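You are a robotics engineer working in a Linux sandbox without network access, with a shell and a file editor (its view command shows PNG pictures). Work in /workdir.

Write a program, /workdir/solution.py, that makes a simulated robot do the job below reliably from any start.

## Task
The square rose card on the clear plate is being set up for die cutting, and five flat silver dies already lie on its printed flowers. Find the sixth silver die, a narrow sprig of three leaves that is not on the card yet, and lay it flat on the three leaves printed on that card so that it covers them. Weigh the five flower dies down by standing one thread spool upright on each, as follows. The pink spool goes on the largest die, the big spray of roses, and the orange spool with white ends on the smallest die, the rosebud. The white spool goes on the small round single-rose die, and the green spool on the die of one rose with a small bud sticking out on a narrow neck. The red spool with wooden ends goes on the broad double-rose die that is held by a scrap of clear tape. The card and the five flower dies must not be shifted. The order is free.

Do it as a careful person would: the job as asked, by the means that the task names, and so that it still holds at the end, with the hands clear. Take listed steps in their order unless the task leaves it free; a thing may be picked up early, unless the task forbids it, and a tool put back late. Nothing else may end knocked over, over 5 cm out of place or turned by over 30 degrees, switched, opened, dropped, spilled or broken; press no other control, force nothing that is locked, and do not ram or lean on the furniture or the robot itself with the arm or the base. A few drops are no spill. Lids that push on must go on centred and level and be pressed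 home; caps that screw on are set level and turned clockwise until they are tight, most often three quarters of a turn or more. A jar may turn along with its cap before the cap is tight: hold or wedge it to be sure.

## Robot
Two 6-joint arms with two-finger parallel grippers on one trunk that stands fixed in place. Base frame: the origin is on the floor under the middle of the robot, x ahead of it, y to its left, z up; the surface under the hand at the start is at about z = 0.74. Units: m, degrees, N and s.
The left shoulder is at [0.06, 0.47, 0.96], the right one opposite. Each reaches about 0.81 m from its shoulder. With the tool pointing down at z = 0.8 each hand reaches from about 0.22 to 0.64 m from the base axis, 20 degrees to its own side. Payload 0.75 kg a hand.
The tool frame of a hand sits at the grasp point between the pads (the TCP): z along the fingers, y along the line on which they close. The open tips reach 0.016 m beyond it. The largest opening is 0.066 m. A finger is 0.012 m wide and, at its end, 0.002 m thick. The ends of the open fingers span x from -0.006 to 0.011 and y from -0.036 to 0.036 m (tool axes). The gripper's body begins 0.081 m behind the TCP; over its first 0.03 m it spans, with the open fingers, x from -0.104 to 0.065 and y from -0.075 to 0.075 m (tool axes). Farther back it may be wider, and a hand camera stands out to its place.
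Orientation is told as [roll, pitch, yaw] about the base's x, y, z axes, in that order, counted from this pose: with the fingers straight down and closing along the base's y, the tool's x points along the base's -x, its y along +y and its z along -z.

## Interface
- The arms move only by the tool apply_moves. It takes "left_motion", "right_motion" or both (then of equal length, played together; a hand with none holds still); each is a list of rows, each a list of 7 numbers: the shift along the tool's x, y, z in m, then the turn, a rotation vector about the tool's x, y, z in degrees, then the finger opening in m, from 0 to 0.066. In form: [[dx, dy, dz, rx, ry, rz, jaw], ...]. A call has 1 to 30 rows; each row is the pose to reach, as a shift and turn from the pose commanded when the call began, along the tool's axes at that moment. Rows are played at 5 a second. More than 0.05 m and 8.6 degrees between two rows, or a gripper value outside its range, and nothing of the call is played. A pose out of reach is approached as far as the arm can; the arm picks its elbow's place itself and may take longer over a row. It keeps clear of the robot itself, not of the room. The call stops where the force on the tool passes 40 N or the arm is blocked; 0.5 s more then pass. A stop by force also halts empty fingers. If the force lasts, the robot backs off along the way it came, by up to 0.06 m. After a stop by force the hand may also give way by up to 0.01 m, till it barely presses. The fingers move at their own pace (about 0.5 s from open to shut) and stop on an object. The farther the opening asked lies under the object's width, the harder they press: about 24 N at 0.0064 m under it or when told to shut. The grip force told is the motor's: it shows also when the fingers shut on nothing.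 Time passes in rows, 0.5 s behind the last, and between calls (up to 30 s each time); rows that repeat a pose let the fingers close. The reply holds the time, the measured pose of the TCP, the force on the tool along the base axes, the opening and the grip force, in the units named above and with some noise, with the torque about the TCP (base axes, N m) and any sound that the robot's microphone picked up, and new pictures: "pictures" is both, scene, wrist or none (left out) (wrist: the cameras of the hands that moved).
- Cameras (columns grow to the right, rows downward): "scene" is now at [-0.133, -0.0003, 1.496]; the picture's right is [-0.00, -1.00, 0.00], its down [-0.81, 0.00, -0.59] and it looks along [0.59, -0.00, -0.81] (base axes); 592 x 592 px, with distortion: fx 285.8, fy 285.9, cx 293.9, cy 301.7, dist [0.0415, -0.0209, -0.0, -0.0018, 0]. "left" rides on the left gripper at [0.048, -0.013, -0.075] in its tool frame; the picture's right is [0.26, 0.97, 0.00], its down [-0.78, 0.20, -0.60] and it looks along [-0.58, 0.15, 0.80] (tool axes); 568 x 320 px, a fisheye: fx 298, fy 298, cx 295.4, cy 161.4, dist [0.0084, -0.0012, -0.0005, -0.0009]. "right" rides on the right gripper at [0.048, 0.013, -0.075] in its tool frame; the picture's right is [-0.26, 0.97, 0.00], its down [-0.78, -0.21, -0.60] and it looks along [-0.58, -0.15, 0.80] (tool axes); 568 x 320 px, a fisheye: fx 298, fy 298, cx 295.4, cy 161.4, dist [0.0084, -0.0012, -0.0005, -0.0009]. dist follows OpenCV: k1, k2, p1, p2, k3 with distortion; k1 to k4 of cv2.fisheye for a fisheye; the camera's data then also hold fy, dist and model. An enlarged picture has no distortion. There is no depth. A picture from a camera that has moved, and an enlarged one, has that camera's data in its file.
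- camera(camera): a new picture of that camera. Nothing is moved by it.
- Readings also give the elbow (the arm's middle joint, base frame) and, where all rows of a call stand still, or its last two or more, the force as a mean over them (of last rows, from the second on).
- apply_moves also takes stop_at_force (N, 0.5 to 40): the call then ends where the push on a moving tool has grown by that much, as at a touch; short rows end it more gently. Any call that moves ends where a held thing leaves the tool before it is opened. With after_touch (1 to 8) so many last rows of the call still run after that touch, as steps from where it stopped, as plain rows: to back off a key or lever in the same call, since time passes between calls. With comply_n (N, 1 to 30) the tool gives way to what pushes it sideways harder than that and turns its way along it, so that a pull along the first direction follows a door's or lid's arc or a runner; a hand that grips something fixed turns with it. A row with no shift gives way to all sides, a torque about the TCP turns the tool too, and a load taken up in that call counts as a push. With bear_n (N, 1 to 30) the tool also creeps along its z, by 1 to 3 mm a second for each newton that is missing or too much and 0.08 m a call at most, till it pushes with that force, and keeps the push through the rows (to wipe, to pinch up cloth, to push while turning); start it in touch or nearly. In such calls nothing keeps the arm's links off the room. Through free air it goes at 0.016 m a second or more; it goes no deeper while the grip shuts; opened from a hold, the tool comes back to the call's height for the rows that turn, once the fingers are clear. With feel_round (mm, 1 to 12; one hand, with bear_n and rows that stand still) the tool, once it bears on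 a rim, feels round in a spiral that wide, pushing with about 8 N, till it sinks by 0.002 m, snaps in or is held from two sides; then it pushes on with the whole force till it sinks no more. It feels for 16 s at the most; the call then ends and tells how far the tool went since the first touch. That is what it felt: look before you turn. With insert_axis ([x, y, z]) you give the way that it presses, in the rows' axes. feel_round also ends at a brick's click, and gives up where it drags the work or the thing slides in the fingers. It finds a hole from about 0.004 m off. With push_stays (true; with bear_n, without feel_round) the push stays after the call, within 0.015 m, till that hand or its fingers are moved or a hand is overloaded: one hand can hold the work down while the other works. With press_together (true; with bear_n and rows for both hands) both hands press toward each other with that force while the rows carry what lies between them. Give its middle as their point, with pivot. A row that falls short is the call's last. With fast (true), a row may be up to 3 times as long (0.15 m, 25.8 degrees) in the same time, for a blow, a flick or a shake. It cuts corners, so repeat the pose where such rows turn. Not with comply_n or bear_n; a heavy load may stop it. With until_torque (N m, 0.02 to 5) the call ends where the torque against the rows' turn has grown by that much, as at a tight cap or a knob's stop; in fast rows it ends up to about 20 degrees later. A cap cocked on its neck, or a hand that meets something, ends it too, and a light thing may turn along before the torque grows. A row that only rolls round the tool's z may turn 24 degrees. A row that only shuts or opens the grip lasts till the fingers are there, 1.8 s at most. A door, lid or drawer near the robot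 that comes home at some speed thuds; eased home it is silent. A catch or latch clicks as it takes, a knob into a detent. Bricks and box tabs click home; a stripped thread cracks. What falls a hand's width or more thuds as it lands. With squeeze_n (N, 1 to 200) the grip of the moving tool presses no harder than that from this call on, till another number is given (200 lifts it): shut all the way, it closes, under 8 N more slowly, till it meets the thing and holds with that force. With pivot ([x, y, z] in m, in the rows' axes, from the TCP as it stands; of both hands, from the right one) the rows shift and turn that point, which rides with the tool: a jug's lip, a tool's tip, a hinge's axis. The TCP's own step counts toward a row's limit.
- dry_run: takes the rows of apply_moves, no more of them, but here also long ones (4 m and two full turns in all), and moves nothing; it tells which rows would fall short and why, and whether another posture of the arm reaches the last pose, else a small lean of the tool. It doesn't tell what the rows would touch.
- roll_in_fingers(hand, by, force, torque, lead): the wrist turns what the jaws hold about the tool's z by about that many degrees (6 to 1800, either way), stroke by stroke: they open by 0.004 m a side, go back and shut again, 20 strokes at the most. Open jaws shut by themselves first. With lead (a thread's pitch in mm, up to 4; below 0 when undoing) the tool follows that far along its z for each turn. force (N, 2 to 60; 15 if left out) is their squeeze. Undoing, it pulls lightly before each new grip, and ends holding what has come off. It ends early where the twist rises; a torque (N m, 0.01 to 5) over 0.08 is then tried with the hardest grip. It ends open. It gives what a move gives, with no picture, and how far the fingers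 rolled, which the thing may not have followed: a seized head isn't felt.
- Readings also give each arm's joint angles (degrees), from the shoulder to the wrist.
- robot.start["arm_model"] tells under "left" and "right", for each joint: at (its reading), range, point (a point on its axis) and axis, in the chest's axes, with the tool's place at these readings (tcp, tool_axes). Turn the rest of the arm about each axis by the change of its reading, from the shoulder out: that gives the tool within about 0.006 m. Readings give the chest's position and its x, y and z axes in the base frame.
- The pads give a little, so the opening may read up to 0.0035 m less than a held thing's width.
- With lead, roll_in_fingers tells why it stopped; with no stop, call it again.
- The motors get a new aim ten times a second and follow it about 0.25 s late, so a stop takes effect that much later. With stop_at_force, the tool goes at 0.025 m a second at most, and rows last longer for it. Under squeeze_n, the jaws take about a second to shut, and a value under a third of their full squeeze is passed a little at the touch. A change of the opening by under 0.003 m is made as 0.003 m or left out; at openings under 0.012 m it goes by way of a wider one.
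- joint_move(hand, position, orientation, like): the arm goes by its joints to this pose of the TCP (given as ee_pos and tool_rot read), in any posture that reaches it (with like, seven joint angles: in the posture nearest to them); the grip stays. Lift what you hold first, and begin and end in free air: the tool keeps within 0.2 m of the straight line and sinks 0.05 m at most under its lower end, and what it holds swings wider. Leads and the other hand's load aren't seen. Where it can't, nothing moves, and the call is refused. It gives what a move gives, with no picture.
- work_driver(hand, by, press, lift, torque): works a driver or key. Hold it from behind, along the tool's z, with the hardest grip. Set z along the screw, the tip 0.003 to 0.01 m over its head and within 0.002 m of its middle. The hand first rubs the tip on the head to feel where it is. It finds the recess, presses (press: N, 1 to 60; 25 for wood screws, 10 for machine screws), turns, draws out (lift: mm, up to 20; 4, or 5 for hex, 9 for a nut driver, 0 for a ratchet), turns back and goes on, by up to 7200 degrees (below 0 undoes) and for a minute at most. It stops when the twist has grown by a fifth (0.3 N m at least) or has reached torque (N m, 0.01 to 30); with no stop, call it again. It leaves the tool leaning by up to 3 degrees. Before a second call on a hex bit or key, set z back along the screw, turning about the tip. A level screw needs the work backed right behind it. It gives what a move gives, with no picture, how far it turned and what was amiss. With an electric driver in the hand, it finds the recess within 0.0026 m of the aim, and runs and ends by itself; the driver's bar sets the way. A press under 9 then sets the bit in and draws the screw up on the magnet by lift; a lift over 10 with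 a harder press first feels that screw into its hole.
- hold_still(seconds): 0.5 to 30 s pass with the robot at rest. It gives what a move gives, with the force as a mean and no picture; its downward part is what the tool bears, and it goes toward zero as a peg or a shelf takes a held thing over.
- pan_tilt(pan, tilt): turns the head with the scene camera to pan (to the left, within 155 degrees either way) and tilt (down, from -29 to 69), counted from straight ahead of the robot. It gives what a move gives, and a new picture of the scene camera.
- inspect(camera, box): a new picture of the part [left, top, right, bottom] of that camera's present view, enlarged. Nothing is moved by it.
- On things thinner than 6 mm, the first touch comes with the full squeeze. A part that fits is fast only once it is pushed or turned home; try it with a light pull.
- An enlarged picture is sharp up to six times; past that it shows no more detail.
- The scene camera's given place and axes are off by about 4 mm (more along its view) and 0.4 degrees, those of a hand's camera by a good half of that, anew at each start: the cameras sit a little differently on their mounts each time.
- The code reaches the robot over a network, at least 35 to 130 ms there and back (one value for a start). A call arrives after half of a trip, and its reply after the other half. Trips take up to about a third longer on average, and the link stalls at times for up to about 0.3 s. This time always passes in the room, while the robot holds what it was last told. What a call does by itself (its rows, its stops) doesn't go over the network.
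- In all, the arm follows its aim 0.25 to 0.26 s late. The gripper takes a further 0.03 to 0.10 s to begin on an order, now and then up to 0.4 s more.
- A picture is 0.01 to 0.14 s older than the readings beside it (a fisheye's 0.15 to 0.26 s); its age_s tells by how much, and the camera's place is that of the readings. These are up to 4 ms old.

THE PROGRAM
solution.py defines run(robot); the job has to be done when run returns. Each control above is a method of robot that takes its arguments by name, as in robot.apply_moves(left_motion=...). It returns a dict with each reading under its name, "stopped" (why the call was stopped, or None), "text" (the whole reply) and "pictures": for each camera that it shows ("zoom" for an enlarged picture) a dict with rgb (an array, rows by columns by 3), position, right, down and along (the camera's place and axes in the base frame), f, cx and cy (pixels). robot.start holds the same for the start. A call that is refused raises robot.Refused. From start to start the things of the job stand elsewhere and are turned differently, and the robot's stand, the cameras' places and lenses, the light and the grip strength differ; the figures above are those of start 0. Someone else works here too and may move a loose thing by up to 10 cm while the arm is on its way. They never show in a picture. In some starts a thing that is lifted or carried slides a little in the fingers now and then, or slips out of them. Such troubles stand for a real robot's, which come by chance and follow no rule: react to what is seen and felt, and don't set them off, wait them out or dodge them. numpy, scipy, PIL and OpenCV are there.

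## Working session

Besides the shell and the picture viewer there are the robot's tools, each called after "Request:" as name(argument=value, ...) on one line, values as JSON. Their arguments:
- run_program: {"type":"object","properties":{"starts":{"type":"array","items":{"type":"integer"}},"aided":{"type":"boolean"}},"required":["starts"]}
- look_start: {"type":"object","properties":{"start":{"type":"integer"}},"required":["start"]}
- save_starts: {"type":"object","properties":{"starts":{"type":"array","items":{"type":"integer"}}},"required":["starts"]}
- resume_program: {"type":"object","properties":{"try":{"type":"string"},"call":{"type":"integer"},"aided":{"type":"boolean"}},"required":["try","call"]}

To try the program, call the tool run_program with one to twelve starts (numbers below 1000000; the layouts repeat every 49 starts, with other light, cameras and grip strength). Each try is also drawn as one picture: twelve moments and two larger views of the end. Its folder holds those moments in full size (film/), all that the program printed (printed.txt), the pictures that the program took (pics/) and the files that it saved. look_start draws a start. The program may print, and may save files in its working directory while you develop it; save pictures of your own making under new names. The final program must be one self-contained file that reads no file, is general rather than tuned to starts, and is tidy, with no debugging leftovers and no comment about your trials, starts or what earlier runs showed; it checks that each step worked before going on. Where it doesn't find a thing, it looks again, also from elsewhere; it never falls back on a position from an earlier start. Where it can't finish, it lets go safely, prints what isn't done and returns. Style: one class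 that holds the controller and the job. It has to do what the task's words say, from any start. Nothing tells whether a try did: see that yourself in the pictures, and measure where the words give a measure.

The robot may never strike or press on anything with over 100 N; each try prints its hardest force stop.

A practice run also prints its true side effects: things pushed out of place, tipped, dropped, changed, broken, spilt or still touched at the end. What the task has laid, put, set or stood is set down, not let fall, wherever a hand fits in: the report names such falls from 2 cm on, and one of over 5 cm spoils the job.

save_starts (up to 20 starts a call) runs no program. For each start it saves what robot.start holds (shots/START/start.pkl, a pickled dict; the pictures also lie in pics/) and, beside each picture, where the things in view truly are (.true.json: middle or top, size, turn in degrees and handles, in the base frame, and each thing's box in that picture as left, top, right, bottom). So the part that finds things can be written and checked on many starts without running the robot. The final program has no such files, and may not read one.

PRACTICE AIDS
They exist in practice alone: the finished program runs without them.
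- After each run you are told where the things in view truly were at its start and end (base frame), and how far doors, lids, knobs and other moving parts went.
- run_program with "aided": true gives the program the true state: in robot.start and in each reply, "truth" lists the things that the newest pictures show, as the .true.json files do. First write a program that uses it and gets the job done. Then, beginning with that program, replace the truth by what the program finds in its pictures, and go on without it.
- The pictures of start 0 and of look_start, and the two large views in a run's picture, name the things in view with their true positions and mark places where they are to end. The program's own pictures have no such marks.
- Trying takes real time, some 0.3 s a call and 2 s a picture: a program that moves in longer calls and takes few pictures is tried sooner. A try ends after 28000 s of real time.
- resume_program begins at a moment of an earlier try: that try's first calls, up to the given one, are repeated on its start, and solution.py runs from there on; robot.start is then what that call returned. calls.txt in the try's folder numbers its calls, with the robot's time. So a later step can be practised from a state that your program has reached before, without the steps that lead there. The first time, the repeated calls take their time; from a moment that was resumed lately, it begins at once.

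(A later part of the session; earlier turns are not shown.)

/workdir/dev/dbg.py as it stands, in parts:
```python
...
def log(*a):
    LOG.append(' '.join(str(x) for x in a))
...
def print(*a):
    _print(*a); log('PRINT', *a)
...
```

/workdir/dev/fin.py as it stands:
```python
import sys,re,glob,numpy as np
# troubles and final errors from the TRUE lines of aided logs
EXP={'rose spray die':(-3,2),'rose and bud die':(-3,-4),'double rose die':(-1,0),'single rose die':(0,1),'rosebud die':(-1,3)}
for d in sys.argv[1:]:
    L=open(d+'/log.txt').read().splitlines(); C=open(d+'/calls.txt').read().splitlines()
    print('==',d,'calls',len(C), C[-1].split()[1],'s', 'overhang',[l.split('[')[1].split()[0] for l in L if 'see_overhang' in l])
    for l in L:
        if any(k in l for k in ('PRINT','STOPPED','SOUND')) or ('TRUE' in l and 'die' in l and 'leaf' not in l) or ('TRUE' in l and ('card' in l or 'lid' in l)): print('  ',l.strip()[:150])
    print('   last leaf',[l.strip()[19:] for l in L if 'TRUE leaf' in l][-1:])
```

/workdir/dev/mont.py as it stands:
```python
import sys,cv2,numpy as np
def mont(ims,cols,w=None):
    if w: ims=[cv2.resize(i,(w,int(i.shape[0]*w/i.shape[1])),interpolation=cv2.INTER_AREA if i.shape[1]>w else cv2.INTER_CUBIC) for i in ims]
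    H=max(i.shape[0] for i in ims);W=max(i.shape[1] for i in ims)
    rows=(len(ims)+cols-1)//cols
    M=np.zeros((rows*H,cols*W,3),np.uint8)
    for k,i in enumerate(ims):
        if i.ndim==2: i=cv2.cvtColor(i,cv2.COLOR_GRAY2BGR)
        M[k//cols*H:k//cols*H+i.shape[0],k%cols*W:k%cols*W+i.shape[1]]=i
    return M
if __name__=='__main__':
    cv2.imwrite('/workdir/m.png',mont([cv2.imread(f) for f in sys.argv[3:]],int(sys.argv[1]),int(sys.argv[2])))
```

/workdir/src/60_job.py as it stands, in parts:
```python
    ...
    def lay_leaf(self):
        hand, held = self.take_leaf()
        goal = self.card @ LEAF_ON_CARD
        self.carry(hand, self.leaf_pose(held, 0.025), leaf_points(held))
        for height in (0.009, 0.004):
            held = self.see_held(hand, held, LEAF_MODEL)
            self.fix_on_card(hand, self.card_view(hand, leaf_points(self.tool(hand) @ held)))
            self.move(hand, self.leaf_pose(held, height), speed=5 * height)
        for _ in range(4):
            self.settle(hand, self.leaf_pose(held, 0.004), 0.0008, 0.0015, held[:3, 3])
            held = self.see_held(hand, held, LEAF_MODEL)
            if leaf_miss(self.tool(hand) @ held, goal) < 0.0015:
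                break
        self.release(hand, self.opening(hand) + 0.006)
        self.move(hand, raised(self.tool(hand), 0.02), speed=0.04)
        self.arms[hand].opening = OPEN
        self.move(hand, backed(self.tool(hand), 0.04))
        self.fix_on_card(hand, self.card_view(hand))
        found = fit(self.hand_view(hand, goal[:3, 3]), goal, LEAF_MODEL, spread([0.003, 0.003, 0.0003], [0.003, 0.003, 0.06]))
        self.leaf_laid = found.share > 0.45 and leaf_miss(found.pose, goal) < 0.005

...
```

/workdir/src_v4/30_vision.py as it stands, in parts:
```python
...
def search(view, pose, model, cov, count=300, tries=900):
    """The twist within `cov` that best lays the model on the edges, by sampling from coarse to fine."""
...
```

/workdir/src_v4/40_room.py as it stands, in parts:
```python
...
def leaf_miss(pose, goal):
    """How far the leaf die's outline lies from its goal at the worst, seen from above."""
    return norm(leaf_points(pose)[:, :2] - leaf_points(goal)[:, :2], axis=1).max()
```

```bash
cd /workdir; python3 - <<'E'
import re
s=open('src/60_job.py').read()
s='\n'.join(l for l in s.split('\n') if not l.strip().startswith("log('"))
s=s.replace("found.share > 0.45 and leaf_miss(found.pose, goal) < 0.005","found.share > 0.72 and leaf_miss(found.pose, goal) < 0.005")
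open('src/60_job.py','w').write(s)
E
grep -n "log(" src/*.py; ./build.sh dev/dbg.py; cp -r src src_v5; ls runs | tail -12
```

```text
src/30_vision.py:40:    log = np.log(rgb + 0.08 * np.percentile(rgb.max(2), 85) + 1)
src/30_vision.py:272:        colours.append(np.log(np.median(sample(view.rgb, where[None])[0], 0) + 8) if len(where) > 11 else np.full(3, np.nan))
040_start119
040_start120
040_start121
040_start122
041_start6
042_start6
043_start6
044_start6
045_start6
046_start6
047_start6
048_start6
```

Request:
run_program(starts=[123,124,125,126,127,128,129,130,131,132,133,134], aided=true)

```text
start 123: the program ran to its end; ended at 325 s after 227 calls; force stops 0; side effects: none; picture: runs/049_start123/film.png
truly, at the start (base frame, m): leaf trio die middle [0.571, -0.301, 0.837], turned -90.0 degrees; leaves printed on the pink topper top [0.575, -0.106, 0.746], turned -92.0 degrees; thread spool middle [0.399, 0.155, 0.762], turned -142.0 degrees; rose spray die middle [0.52, -0.029, 0.746], turned -92.0 degrees; thread spool middle [0.436, -0.228, 0.762], turned -151.0 degrees; rose and bud die middle [0.494, -0.088, 0.746], turned -92.0 degrees; thread spool middle [0.382, 0.078, 0.762], turned -175.0 degrees; double rose die middle [0.578, -0.007, 0.746], turned -92.0 degrees; thread spool middle [0.452, 0.145, 0.762], turned -19.0 degrees; single rose die middle [0.59, -0.064, 0.746], turned -92.0 degrees; thread spool middle [0.352, -0.136, 0.762], turned 9.0 degrees; rosebud die middle [0.542, -0.098, 0.746], turned -92.0 degrees; brown non-stick liner middle [0.524, -0.016, 0.74], turned -90.0 degrees; scored cutting plate middle [0.518, -0.049, 0.744], turned -91.0 degrees; frosted plastic shim middle [0.391, 0.374, 0.74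], turned -52.0 degrees; pink rose topper card middle [0.539, -0.049, 0.746], turned -92.0 degrees
truly, at the end (base frame, m): leaf trio die middle [0.576, -0.104, 0.746], turned -92.0 degrees; leaves printed on the pink topper top [0.575, -0.106, 0.746], turned -92.0 degrees; thread spool middle [0.514, -0.027, 0.768], turned -97.0 degrees; rose spray die middle [0.52, -0.029, 0.746], turned -92.0 degrees; thread spool middle [0.491, -0.093, 0.768], turned -163.0 degrees; rose and bud die middle [0.494, -0.088, 0.746], turned -92.0 degrees; thread spool middle [0.575, -0.005, 0.768], turned 130.0 degrees; double rose die middle [0.578, -0.007, 0.746], turned -92.0 degrees; thread spool middle [0.589, -0.065, 0.768], turned -116.0 degrees; single rose die middle [0.59, -0.064, 0.746], turned -92.0 degrees; thread spool middle [0.541, -0.096, 0.768], turned 29.0 degrees; rosebud die middle [0.542, -0.098, 0.746], turned -92.0 degrees; frosted plastic shim middle [0.391, 0.374, 0.74], turned -52.0 degrees; bead jar lid middle [0.57, -0.3, 0.829], turned -90.0 degrees; bead jar middle [0.57, -0.3, 0.786], turned -90.0 degrees; smooth top plate middle [0.415, 0.655, 0.742], turned -2.0 degrees

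start 124: the program ran to its end; ended at 274 s after 201 calls; force stops 0; side effects: none; picture: runs/049_start124/film.png
truly, at the start (base frame, m): leaf trio die middle [0.521, -0.201, 0.837], turned -90.0 degrees; leaves printed on the pink topper top [0.525, -0.006, 0.746], turned -92.0 degrees; thread spool middle [0.304, 0.199, 0.762], turned 27.0 degrees; rose spray die middle [0.47, 0.071, 0.746], turned -92.0 degrees; thread spool middle [0.386, -0.129, 0.762], turned 167.0 degrees; rose and bud die middle [0.444, 0.012, 0.746], turned -92.0 degrees; thread spool middle [0.297, 0.143, 0.762], turned -45.0 degrees; double rose die middle [0.528, 0.093, 0.746], turned -92.0 degrees; thread spool middle [0.402, 0.276, 0.762], turned -118.0 degrees; single rose die middle [0.54, 0.036, 0.746], turned -92.0 degrees; thread spool middle [0.299, -0.01, 0.762], turned -77.0 degrees; rosebud die middle [0.492, 0.002, 0.746], turned -92.0 degrees; brown non-stick liner middle [0.474, 0.084, 0.74], turned -90.0 degrees; scored cutting plate middle [0.468, 0.051, 0.744], turned -91.0 degrees; pink rose topper card middle [0.489, 0.051, 0.746], turned -92.0 degrees; pink silicone mat middle [0.508, 0.063, 0.741], turned -90.0 degrees
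truly, at the end (base frame, m): leaf trio die middle [0.523, -0.005, 0.746], turned -93.0 degrees; thread spool middle [0.466, 0.073, 0.768], turned 82.0 degrees; rose spray die middle [0.47, 0.071, 0.746], turned -92.0 degrees; thread spool middle [0.441, 0.008, 0.768], turned 153.0 degrees; rose and bud die middle [0.444, 0.012, 0.746], turned -92.0 degrees; thread spool middle [0.526, 0.092, 0.768], turned 2.0 degrees; double rose die middle [0.528, 0.093, 0.746], turned -92.0 degrees; thread spool middle [0.538, 0.039, 0.768], turned -69.0 degrees; single rose die middle [0.54, 0.036, 0.746], turned -92.0 degrees; thread spool middle [0.491, 0.006, 0.768], turned -113.0 degrees; rosebud die middle [0.492, 0.002, 0.746], turned -92.0 degrees; frosted plastic shim middle [0.34, 0.474, 0.74], turned -52.0 degrees; bead jar lid middle [0.52, -0.2, 0.829], turned -90.0 degrees; bead jar middle [0.52, -0.2, 0.786], turned -90.0 degrees; clear grid ruler middle [0.585, 0.424, 0.741], turned 23.0 degrees; lamp head middle [0.627, 0.213, 1.196], turned to -0.0 degrees (shut 0.0, open 60.0)
truly, parts that move: lamp head turns from 0 (shut) to 60 (open) degrees: -0 at the start, -0 to -0 on the way, -0 at the end

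start 125: the program ran to its end; ended at 287 s after 207 calls; force stops 0; side effects: none; picture: runs/049_start125/film.png
truly, at the start (base frame, m): leaf trio die middle [0.471, -0.251, 0.837], turned -90.0 degrees; leaves printed on the pink topper top [0.475, -0.056, 0.746], turned -92.0 degrees; thread spool middle [0.27, 0.235, 0.762], turned 151.0 degrees; rose spray die middle [0.42, 0.021, 0.746], turned -92.0 degrees; thread spool middle [0.286, -0.17, 0.762], turned -159.0 degrees; rose and bud die middle [0.394, -0.038, 0.746], turned -92.0 degrees; thread spool middle [0.28, 0.144, 0.762], turned 7.0 degrees; double rose die middle [0.478, 0.043, 0.746], turned -92.0 degrees; thread spool middle [0.347, 0.199, 0.762], turned 78.0 degrees; single rose die middle [0.49, -0.014, 0.746], turned -92.0 degrees; thread spool middle [0.261, -0.076, 0.762], turned -150.0 degrees; rosebud die middle [0.442, -0.048, 0.746], turned -92.0 degrees; bead jar lid middle [0.47, -0.25, 0.829], turned -90.0 degrees; bead jar middle [0.47, -0.25, 0.786], turned -90.0 degrees; lamp head middle [0.577, 0.163, 1.196], turned to -0.0 degrees (shut 0.0, open 60.0); scored cutting plate middle [0.418, 0.001, 0.744], turned -91.0 degrees
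truly, at the end (base frame, m): leaf trio die middle [0.475, -0.055, 0.746], turned -93.0 degrees; leaves printed on the pink topper top [0.475, -0.056, 0.746], turned -92.0 degrees; thread spool middle [0.416, 0.023, 0.768], turned -143.0 degrees; rose spray die middle [0.42, 0.021, 0.746], turned -92.0 degrees; thread spool middle [0.392, -0.042, 0.768], turned 133.0 degrees; rose and bud die middle [0.394, -0.038, 0.746], turned -92.0 degrees; thread spool middle [0.477, 0.041, 0.768], turned 57.0 degrees; double rose die middle [0.478, 0.043, 0.746], turned -92.0 degrees; thread spool middle [0.49, -0.012, 0.768], turned 23.0 degrees; single rose die middle [0.49, -0.014, 0.746], turned -92.0 degrees; thread spool middle [0.441, -0.045, 0.768], turned 156.0 degrees; rosebud die middle [0.442, -0.048, 0.746], turned -92.0 degrees; bead jar lid middle [0.47, -0.25, 0.829], turned -90.0 degrees; frosted plastic shim middle [0.29, 0.424, 0.74], turned -52.0 degrees; bead jar middle [0.47, -0.25, 0.786], turned -90.0 degrees; clear grid ruler middle [0.535, 0.374, 0.741], turned 23.0 degrees
truly, parts that move: lamp head turns from 0 (shut) to 60 (open) degrees: -0 at the start, -0 to -0 on the way, -0 at the end
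the green spool is not where it was seen

start 126: the program ran to its end; ended at 325 s after 227 calls; force stops 0; side effects: none; picture: runs/049_start126/film.png
truly, at the start (base frame, m): leaf trio die middle [0.571, -0.301, 0.837], turned -90.0 degrees; leaves printed on the pink topper top [0.575, -0.106, 0.746], turned -92.0 degrees; thread spool middle [0.366, 0.103, 0.762], turned 68.0 degrees; rose spray die middle [0.52, -0.029, 0.746], turned -92.0 degrees; thread spool middle [0.387, -0.183, 0.762], turned 9.0 degrees; rose and bud die middle [0.494, -0.088, 0.746], turned -92.0 degrees; thread spool middle [0.375, 0.038, 0.762], turned -5.0 degrees; double rose die middle [0.578, -0.007, 0.746], turned -92.0 degrees; thread spool middle [0.49, 0.15, 0.762], turned -116.0 degrees; single rose die middle [0.59, -0.064, 0.746], turned -92.0 degrees; thread spool middle [0.38, -0.123, 0.762], turned 138.0 degrees; rosebud die middle [0.542, -0.098, 0.746], turned -92.0 degrees; brown non-stick liner middle [0.524, -0.016, 0.74], turned -90.0 degrees; scored cutting plate middle [0.518, -0.049, 0.744], turned -91.0 degrees; lamp head middle [0.677, 0.113, 1.196], turned to -0.0 degrees (shut 0.0, open 60.0); frosted plastic shim middle [0.391, 0.374, 0.74], turned -52.0 degrees
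truly, at the end (base frame, m): leaf trio die middle [0.574, -0.107, 0.746], turned -93.0 degrees; leaves printed on the pink topper top [0.575, -0.106, 0.746], turned -92.0 degrees; thread spool middle [0.516, -0.028, 0.768], turned 40.0 degrees; rose spray die middle [0.52, -0.029, 0.746], turned -92.0 degrees; thread spool middle [0.491, -0.091, 0.768], turned -1.0 degrees; rose and bud die middle [0.494, -0.088, 0.746], turned -92.0 degrees; thread spool middle [0.575, -0.006, 0.768], turned 55.0 degrees; double rose die middle [0.578, -0.007, 0.746], turned -92.0 degrees; thread spool middle [0.591, -0.064, 0.768], turned 149.0 degrees; single rose die middle [0.59, -0.064, 0.746], turned -92.0 degrees; thread spool middle [0.54, -0.095, 0.768], turned 99.0 degrees; rosebud die middle [0.542, -0.098, 0.746], turned -92.0 degrees; frosted plastic shim middle [0.391, 0.374, 0.74], turned -52.0 degrees; bead jar lid middle [0.57, -0.3, 0.829], turned -90.0 degrees; bead jar middle [0.57, -0.3, 0.786], turned -90.0 degrees; smooth top plate middle [0.415, 0.655, 0.742], turned -2.0 degrees
truly, parts that move: lamp head turns from 0 (shut) to 60 (open) degrees: -0 at the start, -0 to -0 on the way, -0 at the end
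the white spool is not where it was seen

start 127: the program ran to its end; ended at 296 s after 204 calls; force stops 0; side effects: none; picture: runs/049_start127/film.png
truly, at the start (base frame, m): leaf trio die middle [0.521, -0.201, 0.837], turned -90.0 degrees; leaves printed on the pink topper top [0.525, -0.006, 0.746], turned -92.0 degrees; thread spool middle [0.297, 0.275, 0.762], turned 162.0 degrees; rose spray die middle [0.47, 0.071, 0.746], turned -92.0 degrees; thread spool middle [0.342, -0.119, 0.762], turned 80.0 degrees; rose and bud die middle [0.444, 0.012, 0.746], turned -92.0 degrees; thread spool middle [0.296, 0.158, 0.762], turned 153.0 degrees; double rose die middle [0.528, 0.093, 0.746], turned -92.0 degrees; thread spool middle [0.361, 0.28, 0.762], turned -98.0 degrees; single rose die middle [0.54, 0.036, 0.746], turned -92.0 degrees; thread spool middle [0.316, -0.072, 0.762], turned -98.0 degrees; rosebud die middle [0.492, 0.002, 0.746], turned -92.0 degrees; bead jar lid middle [0.52, -0.2, 0.829], turned -90.0 degrees; bead jar middle [0.52, -0.2, 0.786], turned -90.0 degrees; brown non-stick liner middle [0.474, 0.084, 0.74], turned -90.0 degrees; scored cutting plate middle [0.468, 0.051, 0.744], turned -91.0 degrees
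truly, at the end (base frame, m): leaf trio die middle [0.525, -0.006, 0.746], turned -92.0 degrees; leaves printed on the pink topper top [0.525, -0.006, 0.746], turned -92.0 degrees; thread spool middle [0.468, 0.072, 0.768], turned -159.0 degrees; rose spray die middle [0.47, 0.071, 0.746], turned -92.0 degrees; thread spool middle [0.441, 0.008, 0.768], turned 60.0 degrees; rose and bud die middle [0.444, 0.012, 0.746], turned -92.0 degrees; thread spool middle [0.526, 0.092, 0.768], turned -174.0 degrees; double rose die middle [0.528, 0.093, 0.746], turned -92.0 degrees; thread spool middle [0.538, 0.038, 0.768], turned -167.0 degrees; single rose die middle [0.54, 0.036, 0.746], turned -92.0 degrees; thread spool middle [0.492, 0.006, 0.768], turned -51.0 degrees; rosebud die middle [0.492, 0.002, 0.746], turned -92.0 degrees; frosted plastic shim middle [0.341, 0.474, 0.74], turned -52.0 degrees; bead jar lid middle [0.52, -0.2, 0.829], turned -90.0 degrees; bead jar middle [0.52, -0.2, 0.786], turned -90.0 degrees; clear grid ruler middle [0.585, 0.424, 0.741], turned 23.0 degrees
the pink spool is not where it was seen

start 128: the program ran to its end; ended at 298 s after 205 calls; force stops 0; side effects: none; picture: runs/049_start128/film.png
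truly, at the start (base frame, m): leaf trio die middle [0.571, -0.201, 0.837], turned -90.0 degrees; leaves printed on the pink topper top [0.575, -0.006, 0.746], turned -92.0 degrees; thread spool middle [0.354, 0.289, 0.762], turned -145.0 degrees; rose spray die middle [0.52, 0.071, 0.746], turned -92.0 degrees; thread spool middle [0.373, -0.11, 0.762], turned 165.0 degrees; rose and bud die middle [0.494, 0.012, 0.746], turned -92.0 degrees; thread spool middle [0.364, 0.183, 0.762], turned -110.0 degrees; double rose die middle [0.578, 0.093, 0.746], turned -92.0 degrees; thread spool middle [0.501, 0.265, 0.762], turned 83.0 degrees; single rose die middle [0.59, 0.036, 0.746], turned -92.0 degrees; thread spool middle [0.356, 0.002, 0.762], turned 98.0 degrees; rosebud die middle [0.542, 0.002, 0.746], turned -92.0 degrees; lamp head middle [0.677, 0.213, 1.196], turned to -0.0 degrees (shut 0.0, open 60.0); brown non-stick liner middle [0.524, 0.084, 0.74], turned -90.0 degrees; scored cutting plate middle [0.518, 0.051, 0.744], turned -91.0 degrees; pink rose topper card middle [0.539, 0.051, 0.746], turned -92.0 degrees
truly, at the end (base frame, m): leaf trio die middle [0.575, -0.006, 0.746], turned -93.0 degrees; thread spool middle [0.516, 0.073, 0.768], turned -93.0 degrees; rose spray die middle [0.52, 0.071, 0.746], turned -92.0 degrees; thread spool middle [0.492, 0.008, 0.768], turned -160.0 degrees; rose and bud die middle [0.494, 0.012, 0.746], turned -92.0 degrees; thread spool middle [0.577, 0.095, 0.768], turned -153.0 degrees; double rose die middle [0.578, 0.093, 0.746], turned -92.0 degrees; thread spool middle [0.59, 0.037, 0.768], turned 118.0 degrees; single rose die middle [0.59, 0.036, 0.746], turned -92.0 degrees; thread spool middle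 [0.54, 0.005, 0.768], turned 141.0 degrees; frosted plastic shim middle [0.39, 0.474, 0.74], turned -52.0 degrees; bead jar lid middle [0.572, -0.199, 0.829], turned -90.0 degrees; bead jar middle [0.572, -0.199, 0.786], turned -90.0 degrees; clear grid ruler middle [0.635, 0.424, 0.741], turned 23.0 degrees; lamp head middle [0.677, 0.213, 1.196], turned to -0.0 degrees (shut 0.0, open 60.0); brown non-stick liner middle [0.524, 0.084, 0.74], turned -90.0 degrees
truly, parts that move: lamp head turns from 0 (shut) to 60 (open) degrees: -0 at the start, -0 to -0 on the way, -0 at the end; lamp switch turns from -9 (shut) to 9 (open) degrees: 9 at the start, 9 to 9 on the way, 9 at the end

start 129: the program ran to its end; ended at 281 s after 200 calls; force stops 0; side effects: none; picture: runs/049_start129/film.png
truly, at the start (base frame, m): leaf trio die middle [0.521, -0.251, 0.837], turned -90.0 degrees; leaves printed on the pink topper top [0.525, -0.056, 0.746], turned -92.0 degrees; thread spool middle [0.299, 0.227, 0.762], turned 99.0 degrees; rose spray die middle [0.47, 0.021, 0.746], turned -92.0 degrees; thread spool middle [0.337, -0.175, 0.762], turned -49.0 degrees; rose and bud die middle [0.444, -0.038, 0.746], turned -92.0 degrees; thread spool middle [0.325, 0.092, 0.762], turned 63.0 degrees; double rose die middle [0.528, 0.043, 0.746], turned -92.0 degrees; thread spool middle [0.399, 0.222, 0.762], turned -149.0 degrees; single rose die middle [0.54, -0.014, 0.746], turned -92.0 degrees; thread spool middle [0.301, -0.008, 0.762], turned 111.0 degrees; rosebud die middle [0.492, -0.048, 0.746], turned -92.0 degrees; brown non-stick liner middle [0.474, 0.034, 0.74], turned -90.0 degrees; scored cutting plate middle [0.468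, 0.001, 0.744], turned -91.0 degrees; pink rose topper card middle [0.489, 0.001, 0.746], turned -92.0 degrees; pink silicone mat middle [0.508, 0.013, 0.741], turned -90.0 degrees
truly, at the end (base frame, m): leaf trio die middle [0.524, -0.056, 0.746], turned -93.0 degrees; leaves printed on the pink topper top [0.525, -0.056, 0.746], turned -92.0 degrees; thread spool middle [0.466, 0.023, 0.768], turned 146.0 degrees; rose spray die middle [0.47, 0.021, 0.746], turned -92.0 degrees; thread spool middle [0.442, -0.041, 0.768], turned -67.0 degrees; rose and bud die middle [0.444, -0.038, 0.746], turned -92.0 degrees; thread spool middle [0.529, 0.046, 0.768], turned 115.0 degrees; double rose die middle [0.528, 0.043, 0.746], turned -92.0 degrees; thread spool middle [0.538, -0.014, 0.768], turned -88.0 degrees; single rose die middle [0.541, -0.014, 0.746], turned -92.0 degrees; thread spool middle [0.492, -0.044, 0.768], turned 83.0 degrees; rosebud die middle [0.492, -0.048, 0.746], turned -92.0 degrees; frosted plastic shim middle [0.34, 0.424, 0.74], turned -52.0 degrees; bead jar lid middle [0.52, -0.25, 0.829], turned -90.0 degrees; bead jar middle [0.52, -0.25, 0.786], turned -90.0 degrees; clear grid ruler middle [0.585, 0.374, 0.741], turned 23.0 degrees
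truly, parts that move: lamp switch turns from -9 (shut) to 9 (open) degrees: 9 at the start, 9 to 9 on the way, 9 at the end

start 130: the program ran to its end; ended at 315 s after 223 calls; force stops 0; side effects: none; picture: runs/049_start130/film.png
truly, at the start (base frame, m): leaf trio die middle [0.521, -0.251, 0.837], turned -90.0 degrees; leaves printed on the pink topper top [0.525, -0.056, 0.746], turned -92.0 degrees; thread spool middle [0.295, 0.174, 0.762], turned -112.0 degrees; rose spray die middle [0.47, 0.021, 0.746], turned -92.0 degrees; thread spool middle [0.363, -0.174, 0.762], turned 54.0 degrees; rose and bud die middle [0.444, -0.038, 0.746], turned -92.0 degrees; thread spool middle [0.321, 0.075, 0.762], turned 155.0 degrees; double rose die middle [0.528, 0.043, 0.746], turned -92.0 degrees; thread spool middle [0.441, 0.248, 0.762], turned 119.0 degrees; single rose die middle [0.54, -0.014, 0.746], turned -92.0 degrees; thread spool middle [0.323, -0.015, 0.762], turned -5.0 degrees; rosebud die middle [0.492, -0.048, 0.746], turned -92.0 degrees; brown non-stick liner middle [0.474, 0.034, 0.74], turned -90.0 degrees; scored cutting plate middle [0.468, 0.001, 0.744], turned -91.0 degrees; pink rose topper card middle [0.489, 0.001, 0.746], turned -92.0 degrees; pink silicone mat middle [0.508, 0.012, 0.741], turned -90.0 degrees
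truly, at the end (base frame, m): leaf trio die middle [0.525, -0.056, 0.746], turned -92.0 degrees; leaves printed on the pink topper top [0.525, -0.056, 0.746], turned -92.0 degrees; thread spool middle [0.466, 0.023, 0.768], turned -58.0 degrees; rose spray die middle [0.47, 0.021, 0.746], turned -92.0 degrees; thread spool middle [0.441, -0.042, 0.768], turned 38.0 degrees; rose and bud die middle [0.444, -0.038, 0.746], turned -92.0 degrees; thread spool middle [0.526, 0.041, 0.768], turned 179.0 degrees; double rose die middle [0.528, 0.043, 0.746], turned -92.0 degrees; thread spool middle [0.539, -0.013, 0.768], turned 164.0 degrees; single rose die middle [0.54, -0.014, 0.746], turned -92.0 degrees; thread spool middle [0.492, -0.044, 0.768], turned -30.0 degrees; rosebud die middle [0.492, -0.048, 0.746], turned -92.0 degrees; frosted plastic shim middle [0.341, 0.424, 0.74], turned -52.0 degrees; bead jar lid middle [0.52, -0.25, 0.829], turned -90.0 degrees; bead jar middle [0.52, -0.25, 0.786], turned -90.0 degrees; clear grid ruler middle [0.585, 0.374, 0.741], turned 23.0 degrees
truly, parts that move: lamp switch turns from -9 (shut) to 9 (open) degrees: 9 at the start, 9 to 9 on the way, 9 at the end

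start 131: the program ran to its end; ended at 300 s after 197 calls; force stops 0; side effects: none; picture: runs/049_start131/film.png
truly, at the start (base frame, m): leaf trio die middle [0.521, -0.251, 0.837], turned -90.0 degrees; leaves printed on the pink topper top [0.525, -0.056, 0.746], turned -92.0 degrees; thread spool middle [0.318, 0.22, 0.762], turned 8.0 degrees; rose spray die middle [0.47, 0.021, 0.746], turned -92.0 degrees; thread spool middle [0.337, -0.173, 0.762], turned 135.0 degrees; rose and bud die middle [0.444, -0.038, 0.746], turned -92.0 degrees; thread spool middle [0.306, 0.119, 0.762], turned 54.0 degrees; double rose die middle [0.528, 0.043, 0.746], turned -92.0 degrees; thread spool middle [0.441, 0.21, 0.762], turned 51.0 degrees; single rose die middle [0.54, -0.014, 0.746], turned -92.0 degrees; thread spool middle [0.322, -0.023, 0.762], turned -162.0 degrees; rosebud die middle [0.492, -0.048, 0.746], turned -92.0 degrees; bead jar lid middle [0.52, -0.25, 0.829], turned -90.0 degrees; bead jar middle [0.52, -0.25, 0.786], turned -90.0 degrees; scored cutting plate middle [0.468, 0.001, 0.744], turned -91.0 degrees; pink rose topper card middle [0.489, 0.001, 0.746], turned -92.0 degrees
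truly, at the end (base frame, m): leaf trio die middle [0.524, -0.057, 0.746], turned -93.0 degrees; leaves printed on the pink topper top [0.525, -0.056, 0.746], turned -92.0 degrees; thread spool middle [0.465, 0.024, 0.768], turned 54.0 degrees; rose spray die middle [0.47, 0.021, 0.746], turned -92.0 degrees; thread spool middle [0.441, -0.042, 0.768], turned 117.0 degrees; rose and bud die middle [0.444, -0.038, 0.746], turned -92.0 degrees; thread spool middle [0.527, 0.042, 0.768], turned 96.0 degrees; double rose die middle [0.528, 0.043, 0.746], turned -92.0 degrees; thread spool middle [0.537, -0.011, 0.768], turned 90.0 degrees; single rose die middle [0.54, -0.014, 0.746], turned -92.0 degrees; thread spool middle [0.491, -0.045, 0.768], turned 167.0 degrees; rosebud die middle [0.492, -0.048, 0.746], turned -92.0 degrees; frosted plastic shim middle [0.34, 0.424, 0.74], turned -52.0 degrees; bead jar lid middle [0.52, -0.25, 0.829], turned -90.0 degrees; bead jar middle [0.52, -0.25, 0.786], turned -90.0 degrees; clear grid ruler middle [0.585, 0.374, 0.741], turned 23.0 degrees
truly, parts that move: lamp head turns from 0 (shut) to 60 (open) degrees: -0 at the start, -0 to -0 on the way, -0 at the end; lamp switch turns from -9 (shut) to 9 (open) degrees: 9 at the start, 9 to 9 on the way, 9 at the end
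the orange spool is not where it was seen

start 132: the program ran to its end; ended at 281 s after 209 calls; force stops 0; side effects: none; picture: runs/049_start132/film.png
truly, at the start (base frame, m): leaf trio die middle [0.571, -0.201, 0.837], turned -90.0 degrees; leaves printed on the pink topper top [0.575, -0.006, 0.746], turned -92.0 degrees; thread spool middle [0.356, 0.227, 0.762], turned 45.0 degrees; rose spray die middle [0.52, 0.071, 0.746], turned -92.0 degrees; thread spool middle [0.385, -0.113, 0.762], turned -15.0 degrees; rose and bud die middle [0.494, 0.012, 0.746], turned -92.0 degrees; thread spool middle [0.345, 0.123, 0.762], turned -43.0 degrees; double rose die middle [0.578, 0.093, 0.746], turned -92.0 degrees; thread spool middle [0.486, 0.299, 0.762], turned -59.0 degrees; single rose die middle [0.59, 0.036, 0.746], turned -92.0 degrees; thread spool middle [0.382, 0.022, 0.762], turned -74.0 degrees; rosebud die middle [0.542, 0.002, 0.746], turned -92.0 degrees; brown non-stick liner middle [0.524, 0.084, 0.74], turned -90.0 degrees; scored cutting plate middle [0.518, 0.051, 0.744], turned -91.0 degrees; pink rose topper card middle [0.539, 0.051, 0.746], turned -92.0 degrees; pink silicone mat middle [0.558, 0.063, 0.741], turned -90.0 degrees
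truly, at the end (base frame, m): leaf trio die middle [0.572, -0.007, 0.746], turned -92.0 degrees; thread spool middle [0.517, 0.073, 0.768], turned 53.0 degrees; rose spray die middle [0.52, 0.071, 0.746], turned -92.0 degrees; thread spool middle [0.494, 0.008, 0.768], turned 29.0 degrees; rose and bud die middle [0.494, 0.012, 0.746], turned -92.0 degrees; thread spool middle [0.576, 0.095, 0.768], turned -8.0 degrees; double rose die middle [0.578, 0.093, 0.746], turned -92.0 degrees; thread spool middle [0.589, 0.037, 0.768], turned -17.0 degrees; single rose die middle [0.59, 0.036, 0.746], turned -92.0 degrees; thread spool middle [0.54, 0.005, 0.768], turned -34.0 degrees; rosebud die middle [0.542, 0.003, 0.746], turned -92.0 degrees; frosted plastic shim middle [0.39, 0.474, 0.74], turned -52.0 degrees; bead jar lid middle [0.57, -0.2, 0.829], turned -90.0 degrees; bead jar middle [0.57, -0.2, 0.786], turned -90.0 degrees; clear grid ruler middle [0.635, 0.424, 0.741], turned 23.0 degrees; brown non-stick liner middle [0.524, 0.084, 0.74], turned -90.0 degrees
truly, parts that move: lamp switch turns from -9 (shut) to 9 (open) degrees: 9 at the start, 9 to 9 on the way, 9 at the end

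start 133: the program ran to its end; ended at 324 s after 230 calls; force stops 0; side effects: none; picture: runs/049_start133/film.png
truly, at the start (base frame, m): leaf trio die middle [0.521, -0.301, 0.837], turned -90.0 degrees; leaves printed on the pink topper top [0.525, -0.106, 0.746], turned -92.0 degrees; thread spool middle [0.336, 0.083, 0.762], turned -149.0 degrees; rose spray die middle [0.47, -0.029, 0.746], turned -92.0 degrees; thread spool middle [0.302, -0.226, 0.762], turned -20.0 degrees; rose and bud die middle [0.444, -0.088, 0.746], turned -92.0 degrees; thread spool middle [0.332, 0.027, 0.762], turned 13.0 degrees; double rose die middle [0.528, -0.007, 0.746], turned -92.0 degrees; thread spool middle [0.391, 0.18, 0.762], turned 101.0 degrees; single rose die middle [0.54, -0.064, 0.746], turned -92.0 degrees; thread spool middle [0.317, -0.128, 0.762], turned 100.0 degrees; rosebud die middle [0.492, -0.098, 0.746], turned -92.0 degrees; bead jar lid middle [0.52, -0.3, 0.829], turned -90.0 degrees; bead jar middle [0.52, -0.3, 0.786], turned -90.0 degrees; brown non-stick liner middle [0.474, -0.016, 0.74], turned -90.0 degrees; scored cutting plate middle [0.468, -0.049, 0.744], turned -91.0 degrees
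truly, at the end (base frame, m): leaf trio die middle [0.524, -0.106, 0.746], turned -93.0 degrees; thread spool middle [0.467, -0.026, 0.768], turned -144.0 degrees; rose spray die middle [0.47, -0.028, 0.746], turned -92.0 degrees; thread spool middle [0.442, -0.091, 0.768], turned -81.0 degrees; rose and bud die middle [0.444, -0.088, 0.746], turned -92.0 degrees; thread spool middle [0.529, -0.01, 0.768], turned 56.0 degrees; double rose die middle [0.528, -0.007, 0.746], turned -92.0 degrees; thread spool middle [0.539, -0.063, 0.768], turned 29.0 degrees; single rose die middle [0.54, -0.064, 0.746], turned -92.0 degrees; thread spool middle [0.489, -0.096, 0.768], turned 69.0 degrees; rosebud die middle [0.492, -0.098, 0.746], turned -92.0 degrees; frosted plastic shim middle [0.341, 0.374, 0.74], turned -52.0 degrees; bead jar lid middle [0.52, -0.3, 0.829], turned -90.0 degrees; bead jar middle [0.52, -0.3, 0.786], turned -90.0 degrees; clear grid ruler middle [0.585, 0.324, 0.741], turned 23.0 degrees; smooth top plate middle [0.365, 0.655, 0.742], turned -2.0 degrees

start 134: the program ran to its end; ended at 280 s after 190 calls; force stops 0; side effects: none; picture: runs/049_start134/film.png
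truly, at the start (base frame, m): leaf trio die middle [0.471, -0.251, 0.837], turned -90.0 degrees; leaves printed on the pink topper top [0.475, -0.056, 0.746], turned -92.0 degrees; thread spool middle [0.302, 0.22, 0.762], turned -132.0 degrees; rose spray die middle [0.42, 0.021, 0.746], turned -92.0 degrees; thread spool middle [0.25, -0.103, 0.762], turned -132.0 degrees; rose and bud die middle [0.394, -0.038, 0.746], turned -92.0 degrees; thread spool middle [0.242, 0.161, 0.762], turned -2.0 degrees; double rose die middle [0.478, 0.043, 0.746], turned -92.0 degrees; thread spool middle [0.355, 0.244, 0.762], turned -15.0 degrees; single rose die middle [0.49, -0.014, 0.746], turned -92.0 degrees; thread spool middle [0.26, -0.012, 0.762], turned -78.0 degrees; rosebud die middle [0.442, -0.048, 0.746], turned -92.0 degrees; bead jar lid middle [0.47, -0.25, 0.829], turned -90.0 degrees; bead jar middle [0.47, -0.25, 0.786], turned -90.0 degrees; lamp head middle [0.577, 0.163, 1.196], turned to -0.0 degrees (shut 0.0, open 60.0); scored cutting plate middle [0.418, 0.001, 0.744], turned -91.0 degrees
truly, at the end (base frame, m): leaf trio die middle [0.474, -0.056, 0.746], turned -92.0 degrees; leaves printed on the pink topper top [0.475, -0.056, 0.746], turned -92.0 degrees; thread spool middle [0.417, 0.022, 0.768], turned -98.0 degrees; rose spray die middle [0.42, 0.021, 0.746], turned -92.0 degrees; thread spool middle [0.392, -0.042, 0.768], turned 128.0 degrees; rose and bud die middle [0.394, -0.038, 0.746], turned -92.0 degrees; thread spool middle [0.478, 0.042, 0.768], turned 82.0 degrees; double rose die middle [0.478, 0.043, 0.746], turned -92.0 degrees; thread spool middle [0.489, -0.012, 0.768], turned -86.0 degrees; single rose die middle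 [0.49, -0.014, 0.746], turned -92.0 degrees; thread spool middle [0.441, -0.045, 0.768], turned -126.0 degrees; rosebud die middle [0.442, -0.048, 0.746], turned -92.0 degrees; bead jar lid middle [0.47, -0.25, 0.829], turned -90.0 degrees; frosted plastic shim middle [0.29, 0.424, 0.74], turned -52.0 degrees; bead jar middle [0.47, -0.25, 0.786], turned -90.0 degrees; clear grid ruler middle [0.535, 0.374, 0.741], turned 23.0 degrees
truly, parts that move: lamp head turns from 0 (shut) to 60 (open) degrees: -0 at the start, -0 to -0 on the way, -0 at the end
```

```bash
cd /workdir; python3 dev/fin.py runs/049_start1* | cut -c1-170; grep -n "leaf\|see_held\|release\|settle" runs/049_start132/log.txt | cut -c1-170 | sed -n 12,50p
```

```text
== runs/049_start123 calls 227 324.9 s overhang ['-0.4', '10.6']
   last leaf ['(0.576, -0.104, 0.746, -92.0, 0)']
== runs/049_start124 calls 201 274.3 s overhang ['-0.4', '10.5']
   last leaf ['(0.523, -0.005, 0.746, -93.0, 0)']
== runs/049_start125 calls 207 286.8 s overhang ['-0.4', '10.2']
   PRINT the green spool is not where it was seen
   last leaf ['(0.475, -0.055, 0.746, -93.0, 0)']
== runs/049_start126 calls 227 324.8 s overhang ['0.2', '10.7']
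   PRINT the white spool is not where it was seen
   last leaf ['(0.574, -0.107, 0.746, -93.0, 0)']
== runs/049_start127 calls 204 296.2 s overhang ['0.1', '10.4']
   PRINT the pink spool is not where it was seen
   last leaf ['(0.525, -0.006, 0.746, -92.0, 0)']
== runs/049_start128 calls 205 298.3 s overhang ['-0.1', '9.3']
   TRUE bead jar lid (0.572, -0.199, 0.829, -89.0, 0)
   TRUE bead jar lid (0.571, -0.199, 0.829, -89.0, 1)
   TRUE bead jar lid (0.571, -0.201, 0.829, -89.0, 1)
   TRUE bead jar lid (0.57, -0.201, 0.829, -89.0, 2)
   TRUE bead jar lid (0.572, -0.199, 0.829, -90.0, 0)
   last leaf ['(0.575, -0.006, 0.746, -93.0, 0)']
== runs/049_start129 calls 200 281.2 s overhang ['-0.3', '10.6']
   TRUE single rose die (0.541, -0.014, 0.746, -92.0, 0)
   last leaf ['(0.524, -0.056, 0.746, -93.0, 0)']
== runs/049_start130 calls 223 315.2 s overhang ['0.', '9.9']
   last leaf ['(0.525, -0.056, 0.746, -92.0, 0)']
== runs/049_start131 calls 197 299.5 s overhang ['-0.2', '10.2']
   PRINT the orange spool is not where it was seen
   last leaf ['(0.524, -0.057, 0.746, -93.0, 0)']
== runs/049_start132 calls 209 280.8 s overhang ['-0.5', '10.4']
   TRUE rosebud die (0.542, 0.003, 0.746, -92.0, 0)
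   last leaf ['(0.572, -0.007, 0.746, -92.0, 0)']
== runs/049_start133 calls 230 324.2 s overhang ['-0.5', '10.7']
   TRUE rose spray die (0.47, -0.028, 0.746, -92.0, 0)
   last leaf ['(0.524, -0.106, 0.746, -93.0, 0)']
== runs/049_start134 calls 190 280.0 s overhang ['-0.', '10.6']
   last leaf ['(0.474, -0.056, 0.746, -92.0, 0)']
40:  settle c46 t67 r to [ 533.1 -214.   846.5] miss [ 1.3 -1.1 -1.2] h46 l32
41:      TRUE leaf trio die (0.562, -0.207, 0.837, -89.0, 0)
43:      TRUE leaf trio die (0.561, -0.211, 0.846, -89.0, 1)
45:   #30 leaf 0.81 n120 d [-1.8  0.6  1.2] [-0.6  0.4 -2.3] at [ 555.1 -202.9  843.7] yaw 30.1 tilt 0.9
46:   #31 leaf 0.81 n118 d [-2.4  0.6  1.5] [-0.8  0.5 -2.3] at [ 554.6 -203.3  844. ] yaw 30.2 tilt 1.2
47:  see_held c49 t70 [-15.9  -7.7  24.7] [-31.    0.6 -48.2] 0.0122
48:      TRUE leaf trio die (0.575, -0.007, 0.781, -92.0, 1)
50:   #32 leaf 0.72 n108 d [-0.1 -0.1  0.1] [ 0.7 -0.5  0.2] at [566.1   0.9 779.5] yaw 26.6 tilt 0.9
51:   #33 leaf 0.72 n107 d [-0.1 -0.1  0.1] [ 0.7 -0.5  0.2] at [566.1   0.9 779.5] yaw 26.6 tilt 0.9
52:  see_held c51 t75 [-15.8  -7.7  24.6] [-30.4   0.1 -48.6] 0.0122
54:      TRUE leaf trio die (0.574, -0.006, 0.763, -93.0, 1)
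56:   #35 leaf 0.75 n112 d [ 1.2  0.1 -0.4] [-1.5  0.2  0.1] at [566.5   1.9 762.8] yaw 26.3 tilt 1.6
57:   #36 leaf 0.82 n125 d [ 3.8  0.5 -1.8] [ 0.3 -0.5 -0. ] at [568.6   3.4 761.5] yaw 26.2 tilt 0.5
58:  see_held c54 t77 [-16.6  -7.9  25.6] [-30.9   1.5 -48.2] 0.0122
60:      TRUE leaf trio die (0.573, -0.006, 0.757, -93.0, 2)
62:      TRUE leaf trio die (0.575, -0.006, 0.757, -93.0, 2)
63:  settle c57 t81 r to [540.5 -11.4 769.2] miss [-0.2 -0.3 -0.4] h42 l33
64:   #38 leaf 0.68 n102 d [ 0.3  0.  -0.2] [ 0.2 -0.  -0. ] at [566.9   1.9 756.8] yaw 26.2 tilt 0.3
65:   #39 leaf 0.78 n120 d [ 2.2  0.3 -1.2] [ 1.7 -0.5 -0.1] at [568.4   2.9 755.8] yaw 26.0 tilt 1.9
66:  see_held c58 t81 [-17.8  -8.2  27.7] [-30.1  -0.  -48.7] 0.0122
67:      TRUE leaf trio die (0.572, -0.009, 0.753, -92.0, 1)
68:      TRUE leaf trio die (0.572, -0.008, 0.755, -92.0, 1)
71:      TRUE leaf trio die (0.571, -0.009, 0.755, -92.0, 1)
72:      TRUE leaf trio die (0.572, -0.007, 0.757, -93.0, 1)
73:  settle c62 t86 r to [538.7 -12.2 769.2] miss [ 0.7 -0.3  0.1] h42 l32
74:   #40 leaf 0.76 n115 d [-0.1 -0.   0. ] [-0.4  0.1  0. ] at [565.5   1.8 755.1] yaw 26.3 tilt 0.1
75:   #41 leaf 0.78 n118 d [-0.2 -0.   0.1] [-0.5  0.1  0. ] at [565.5   1.8 755.1] yaw 26.3 tilt 0.0
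76:  see_held c63 t86 [-17.8  -8.2  27.6] [-30.3   0.3 -48.6] 0.0122
77:      TRUE leaf trio die (0.572, -0.007, 0.746, -92.0, 0)
78:  release c64 t88 ('right', 0.0182) 0.0182
82:   #43 leaf 0.89 n233 d [-3.1  0.6  0.1] [-0.1 -0.   0.1] at [563.4   0.5 745.8] yaw 26.2 tilt 0.1
100:  settle c88 t121 l to [477.8 309.5 773.3] miss [ 0.4 -0.1  0. ] h-82 l30
106:  see_held c91 t125 [14.8  0.1 33.1] [-28.9  -0.1 -49.4] 0.0236
111:  see_held c93 t130 [15.   0.2 33.7] [-29.5  -0.  -49.1] 0.0238
117:  see_held c96 t132 [15.   0.1 33.7] [-29.5   0.1 -49.1] 0.0238
126:  release c104 t141 ('left', 0.038) 0.0376
138:  settle c115 t156 l to [337.2 129.7 774.4] miss [-1.   0.7  1.4] h-81 l18
145:  see_held c118 t161 [11.8  0.6 33.1] [-17.6  -0.5 -54.5] 0.0226
150:  see_held c120 t165 [11.7  0.7 33.5] [-17.7  -0.7 -54.5] 0.0224
```

```bash
cd /workdir; cat > dev/pairs.py <<'E'
import sys,re,glob,numpy as np
kind=sys.argv[1]
for d in sys.argv[2:]:
    L=[l for l in open(d+'/log.txt').read().splitlines() if 'TRUE' not in l]
    for i,l in enumerate(L):
        if 'see_held' in l and kind in L[i-1] and kind in L[i-2]:
            P=[]
            for m in L[i-2:i]:
                g=re.search(r'#(\d+) \w+ ([\d.]+) n(\d+) d \[(.*?)\] \[(.*?)\]',m)
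                P.append((int(g[1]),float(g[2]),int(g[3]),np.array(g[4].split(),float),np.array(g[5].split(),float)))
            a,b=P
            if b[2]>1.1*a[2]+3 or np.linalg.norm(a[3])>2.5 or np.linalg.norm(a[4])>3:
                print(d[-7:],l.split()[1],'#%d'%a[0],a[1],a[2],a[3],a[4],'|',b[1],b[2],b[3],b[4],'SLID' if b[2]>1.1*a[2]+3 else '')
E
python3 dev/pairs.py leaf runs/039* runs/040* runs/049* | sed 's/  */ /g'
```

```text
tart106 c44 #31 0.75 147 [0.7 1. 2. ] [ 0.9 -2.8 1.7] | 0.76 148 [0.7 1. 1.9] [ 1. -2.9 1.7] 
tart114 c46 #29 0.75 125 [-2.3 -0.5 0.9] [-0.9 0.1 -1.8] | 0.75 123 [-2.8 -0.6 1.4] [-1.6 0.3 -1.8] 
tart117 c44 #30 0.81 169 [ 2.9 0.5 -0.2] [-0.3 -0.1 0.1] | 0.78 162 [ 3.5 0.5 -0.6] [ 0. -0.4 0.1] 
tart122 c47 #29 0.77 162 [-1.4 -1.5 2.2] [-0.8 -1.8 1.1] | 0.76 161 [-1.6 -1.5 2.3] [-1. -1.7 1.1] 
tart128 c47 #30 0.76 145 [-1.2 2. 2.3] [ 0.1 -4.3 7.5] | 0.81 154 [-2.7 1.8 3. ] [ 0.5 -3.8 7.6] 
tart132 c58 #38 0.68 102 [ 0.3 0. -0.2] [ 0.2 -0. -0. ] | 0.78 120 [ 2.2 0.3 -1.2] [ 1.7 -0.5 -0.1] SLID
tart134 c48 #35 0.65 116 [ 0.3 0. -0.1] [0.6 0.5 0.3] | 0.74 134 [ 0.9 0.1 -0.6] [1.2 0.3 0.3] SLID
```

```bash
cd /workdir; cat dev/show.py; python3 dev/show.py runs/049_start132 2 760 32 36 38 39
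```

```text
import sys,pickle,cv2,numpy as np
sys.path.insert(0,'/workdir/dev')
from mont import mont
def draw(s):
    im=s['pic']['rgb'][...,::-1].copy(); im=(255*(im/255.)**0.8).astype(np.uint8)
    im[s['free']==0,0]=90
    for u in s['uv'][::1 if s['name']!='card' else 2]:
        if np.abs(u).max()<3000: cv2.circle(im,tuple(np.int32(u*16)),8,(0,255,0),-1,cv2.LINE_AA,4)
    return im
if __name__=='__main__':
    S=pickle.load(open(sys.argv[1]+'/shots.pkl','rb')); ims=[]
    for i in sys.argv[4:]:
        im=draw(S[int(i)]); cv2.putText(im,i,(4,20),0,0.7,(0,255,255),2); ims.append(im)
    cv2.imwrite('/workdir/m.png',mont(ims,int(sys.argv[2]),int(sys.argv[3])))
```

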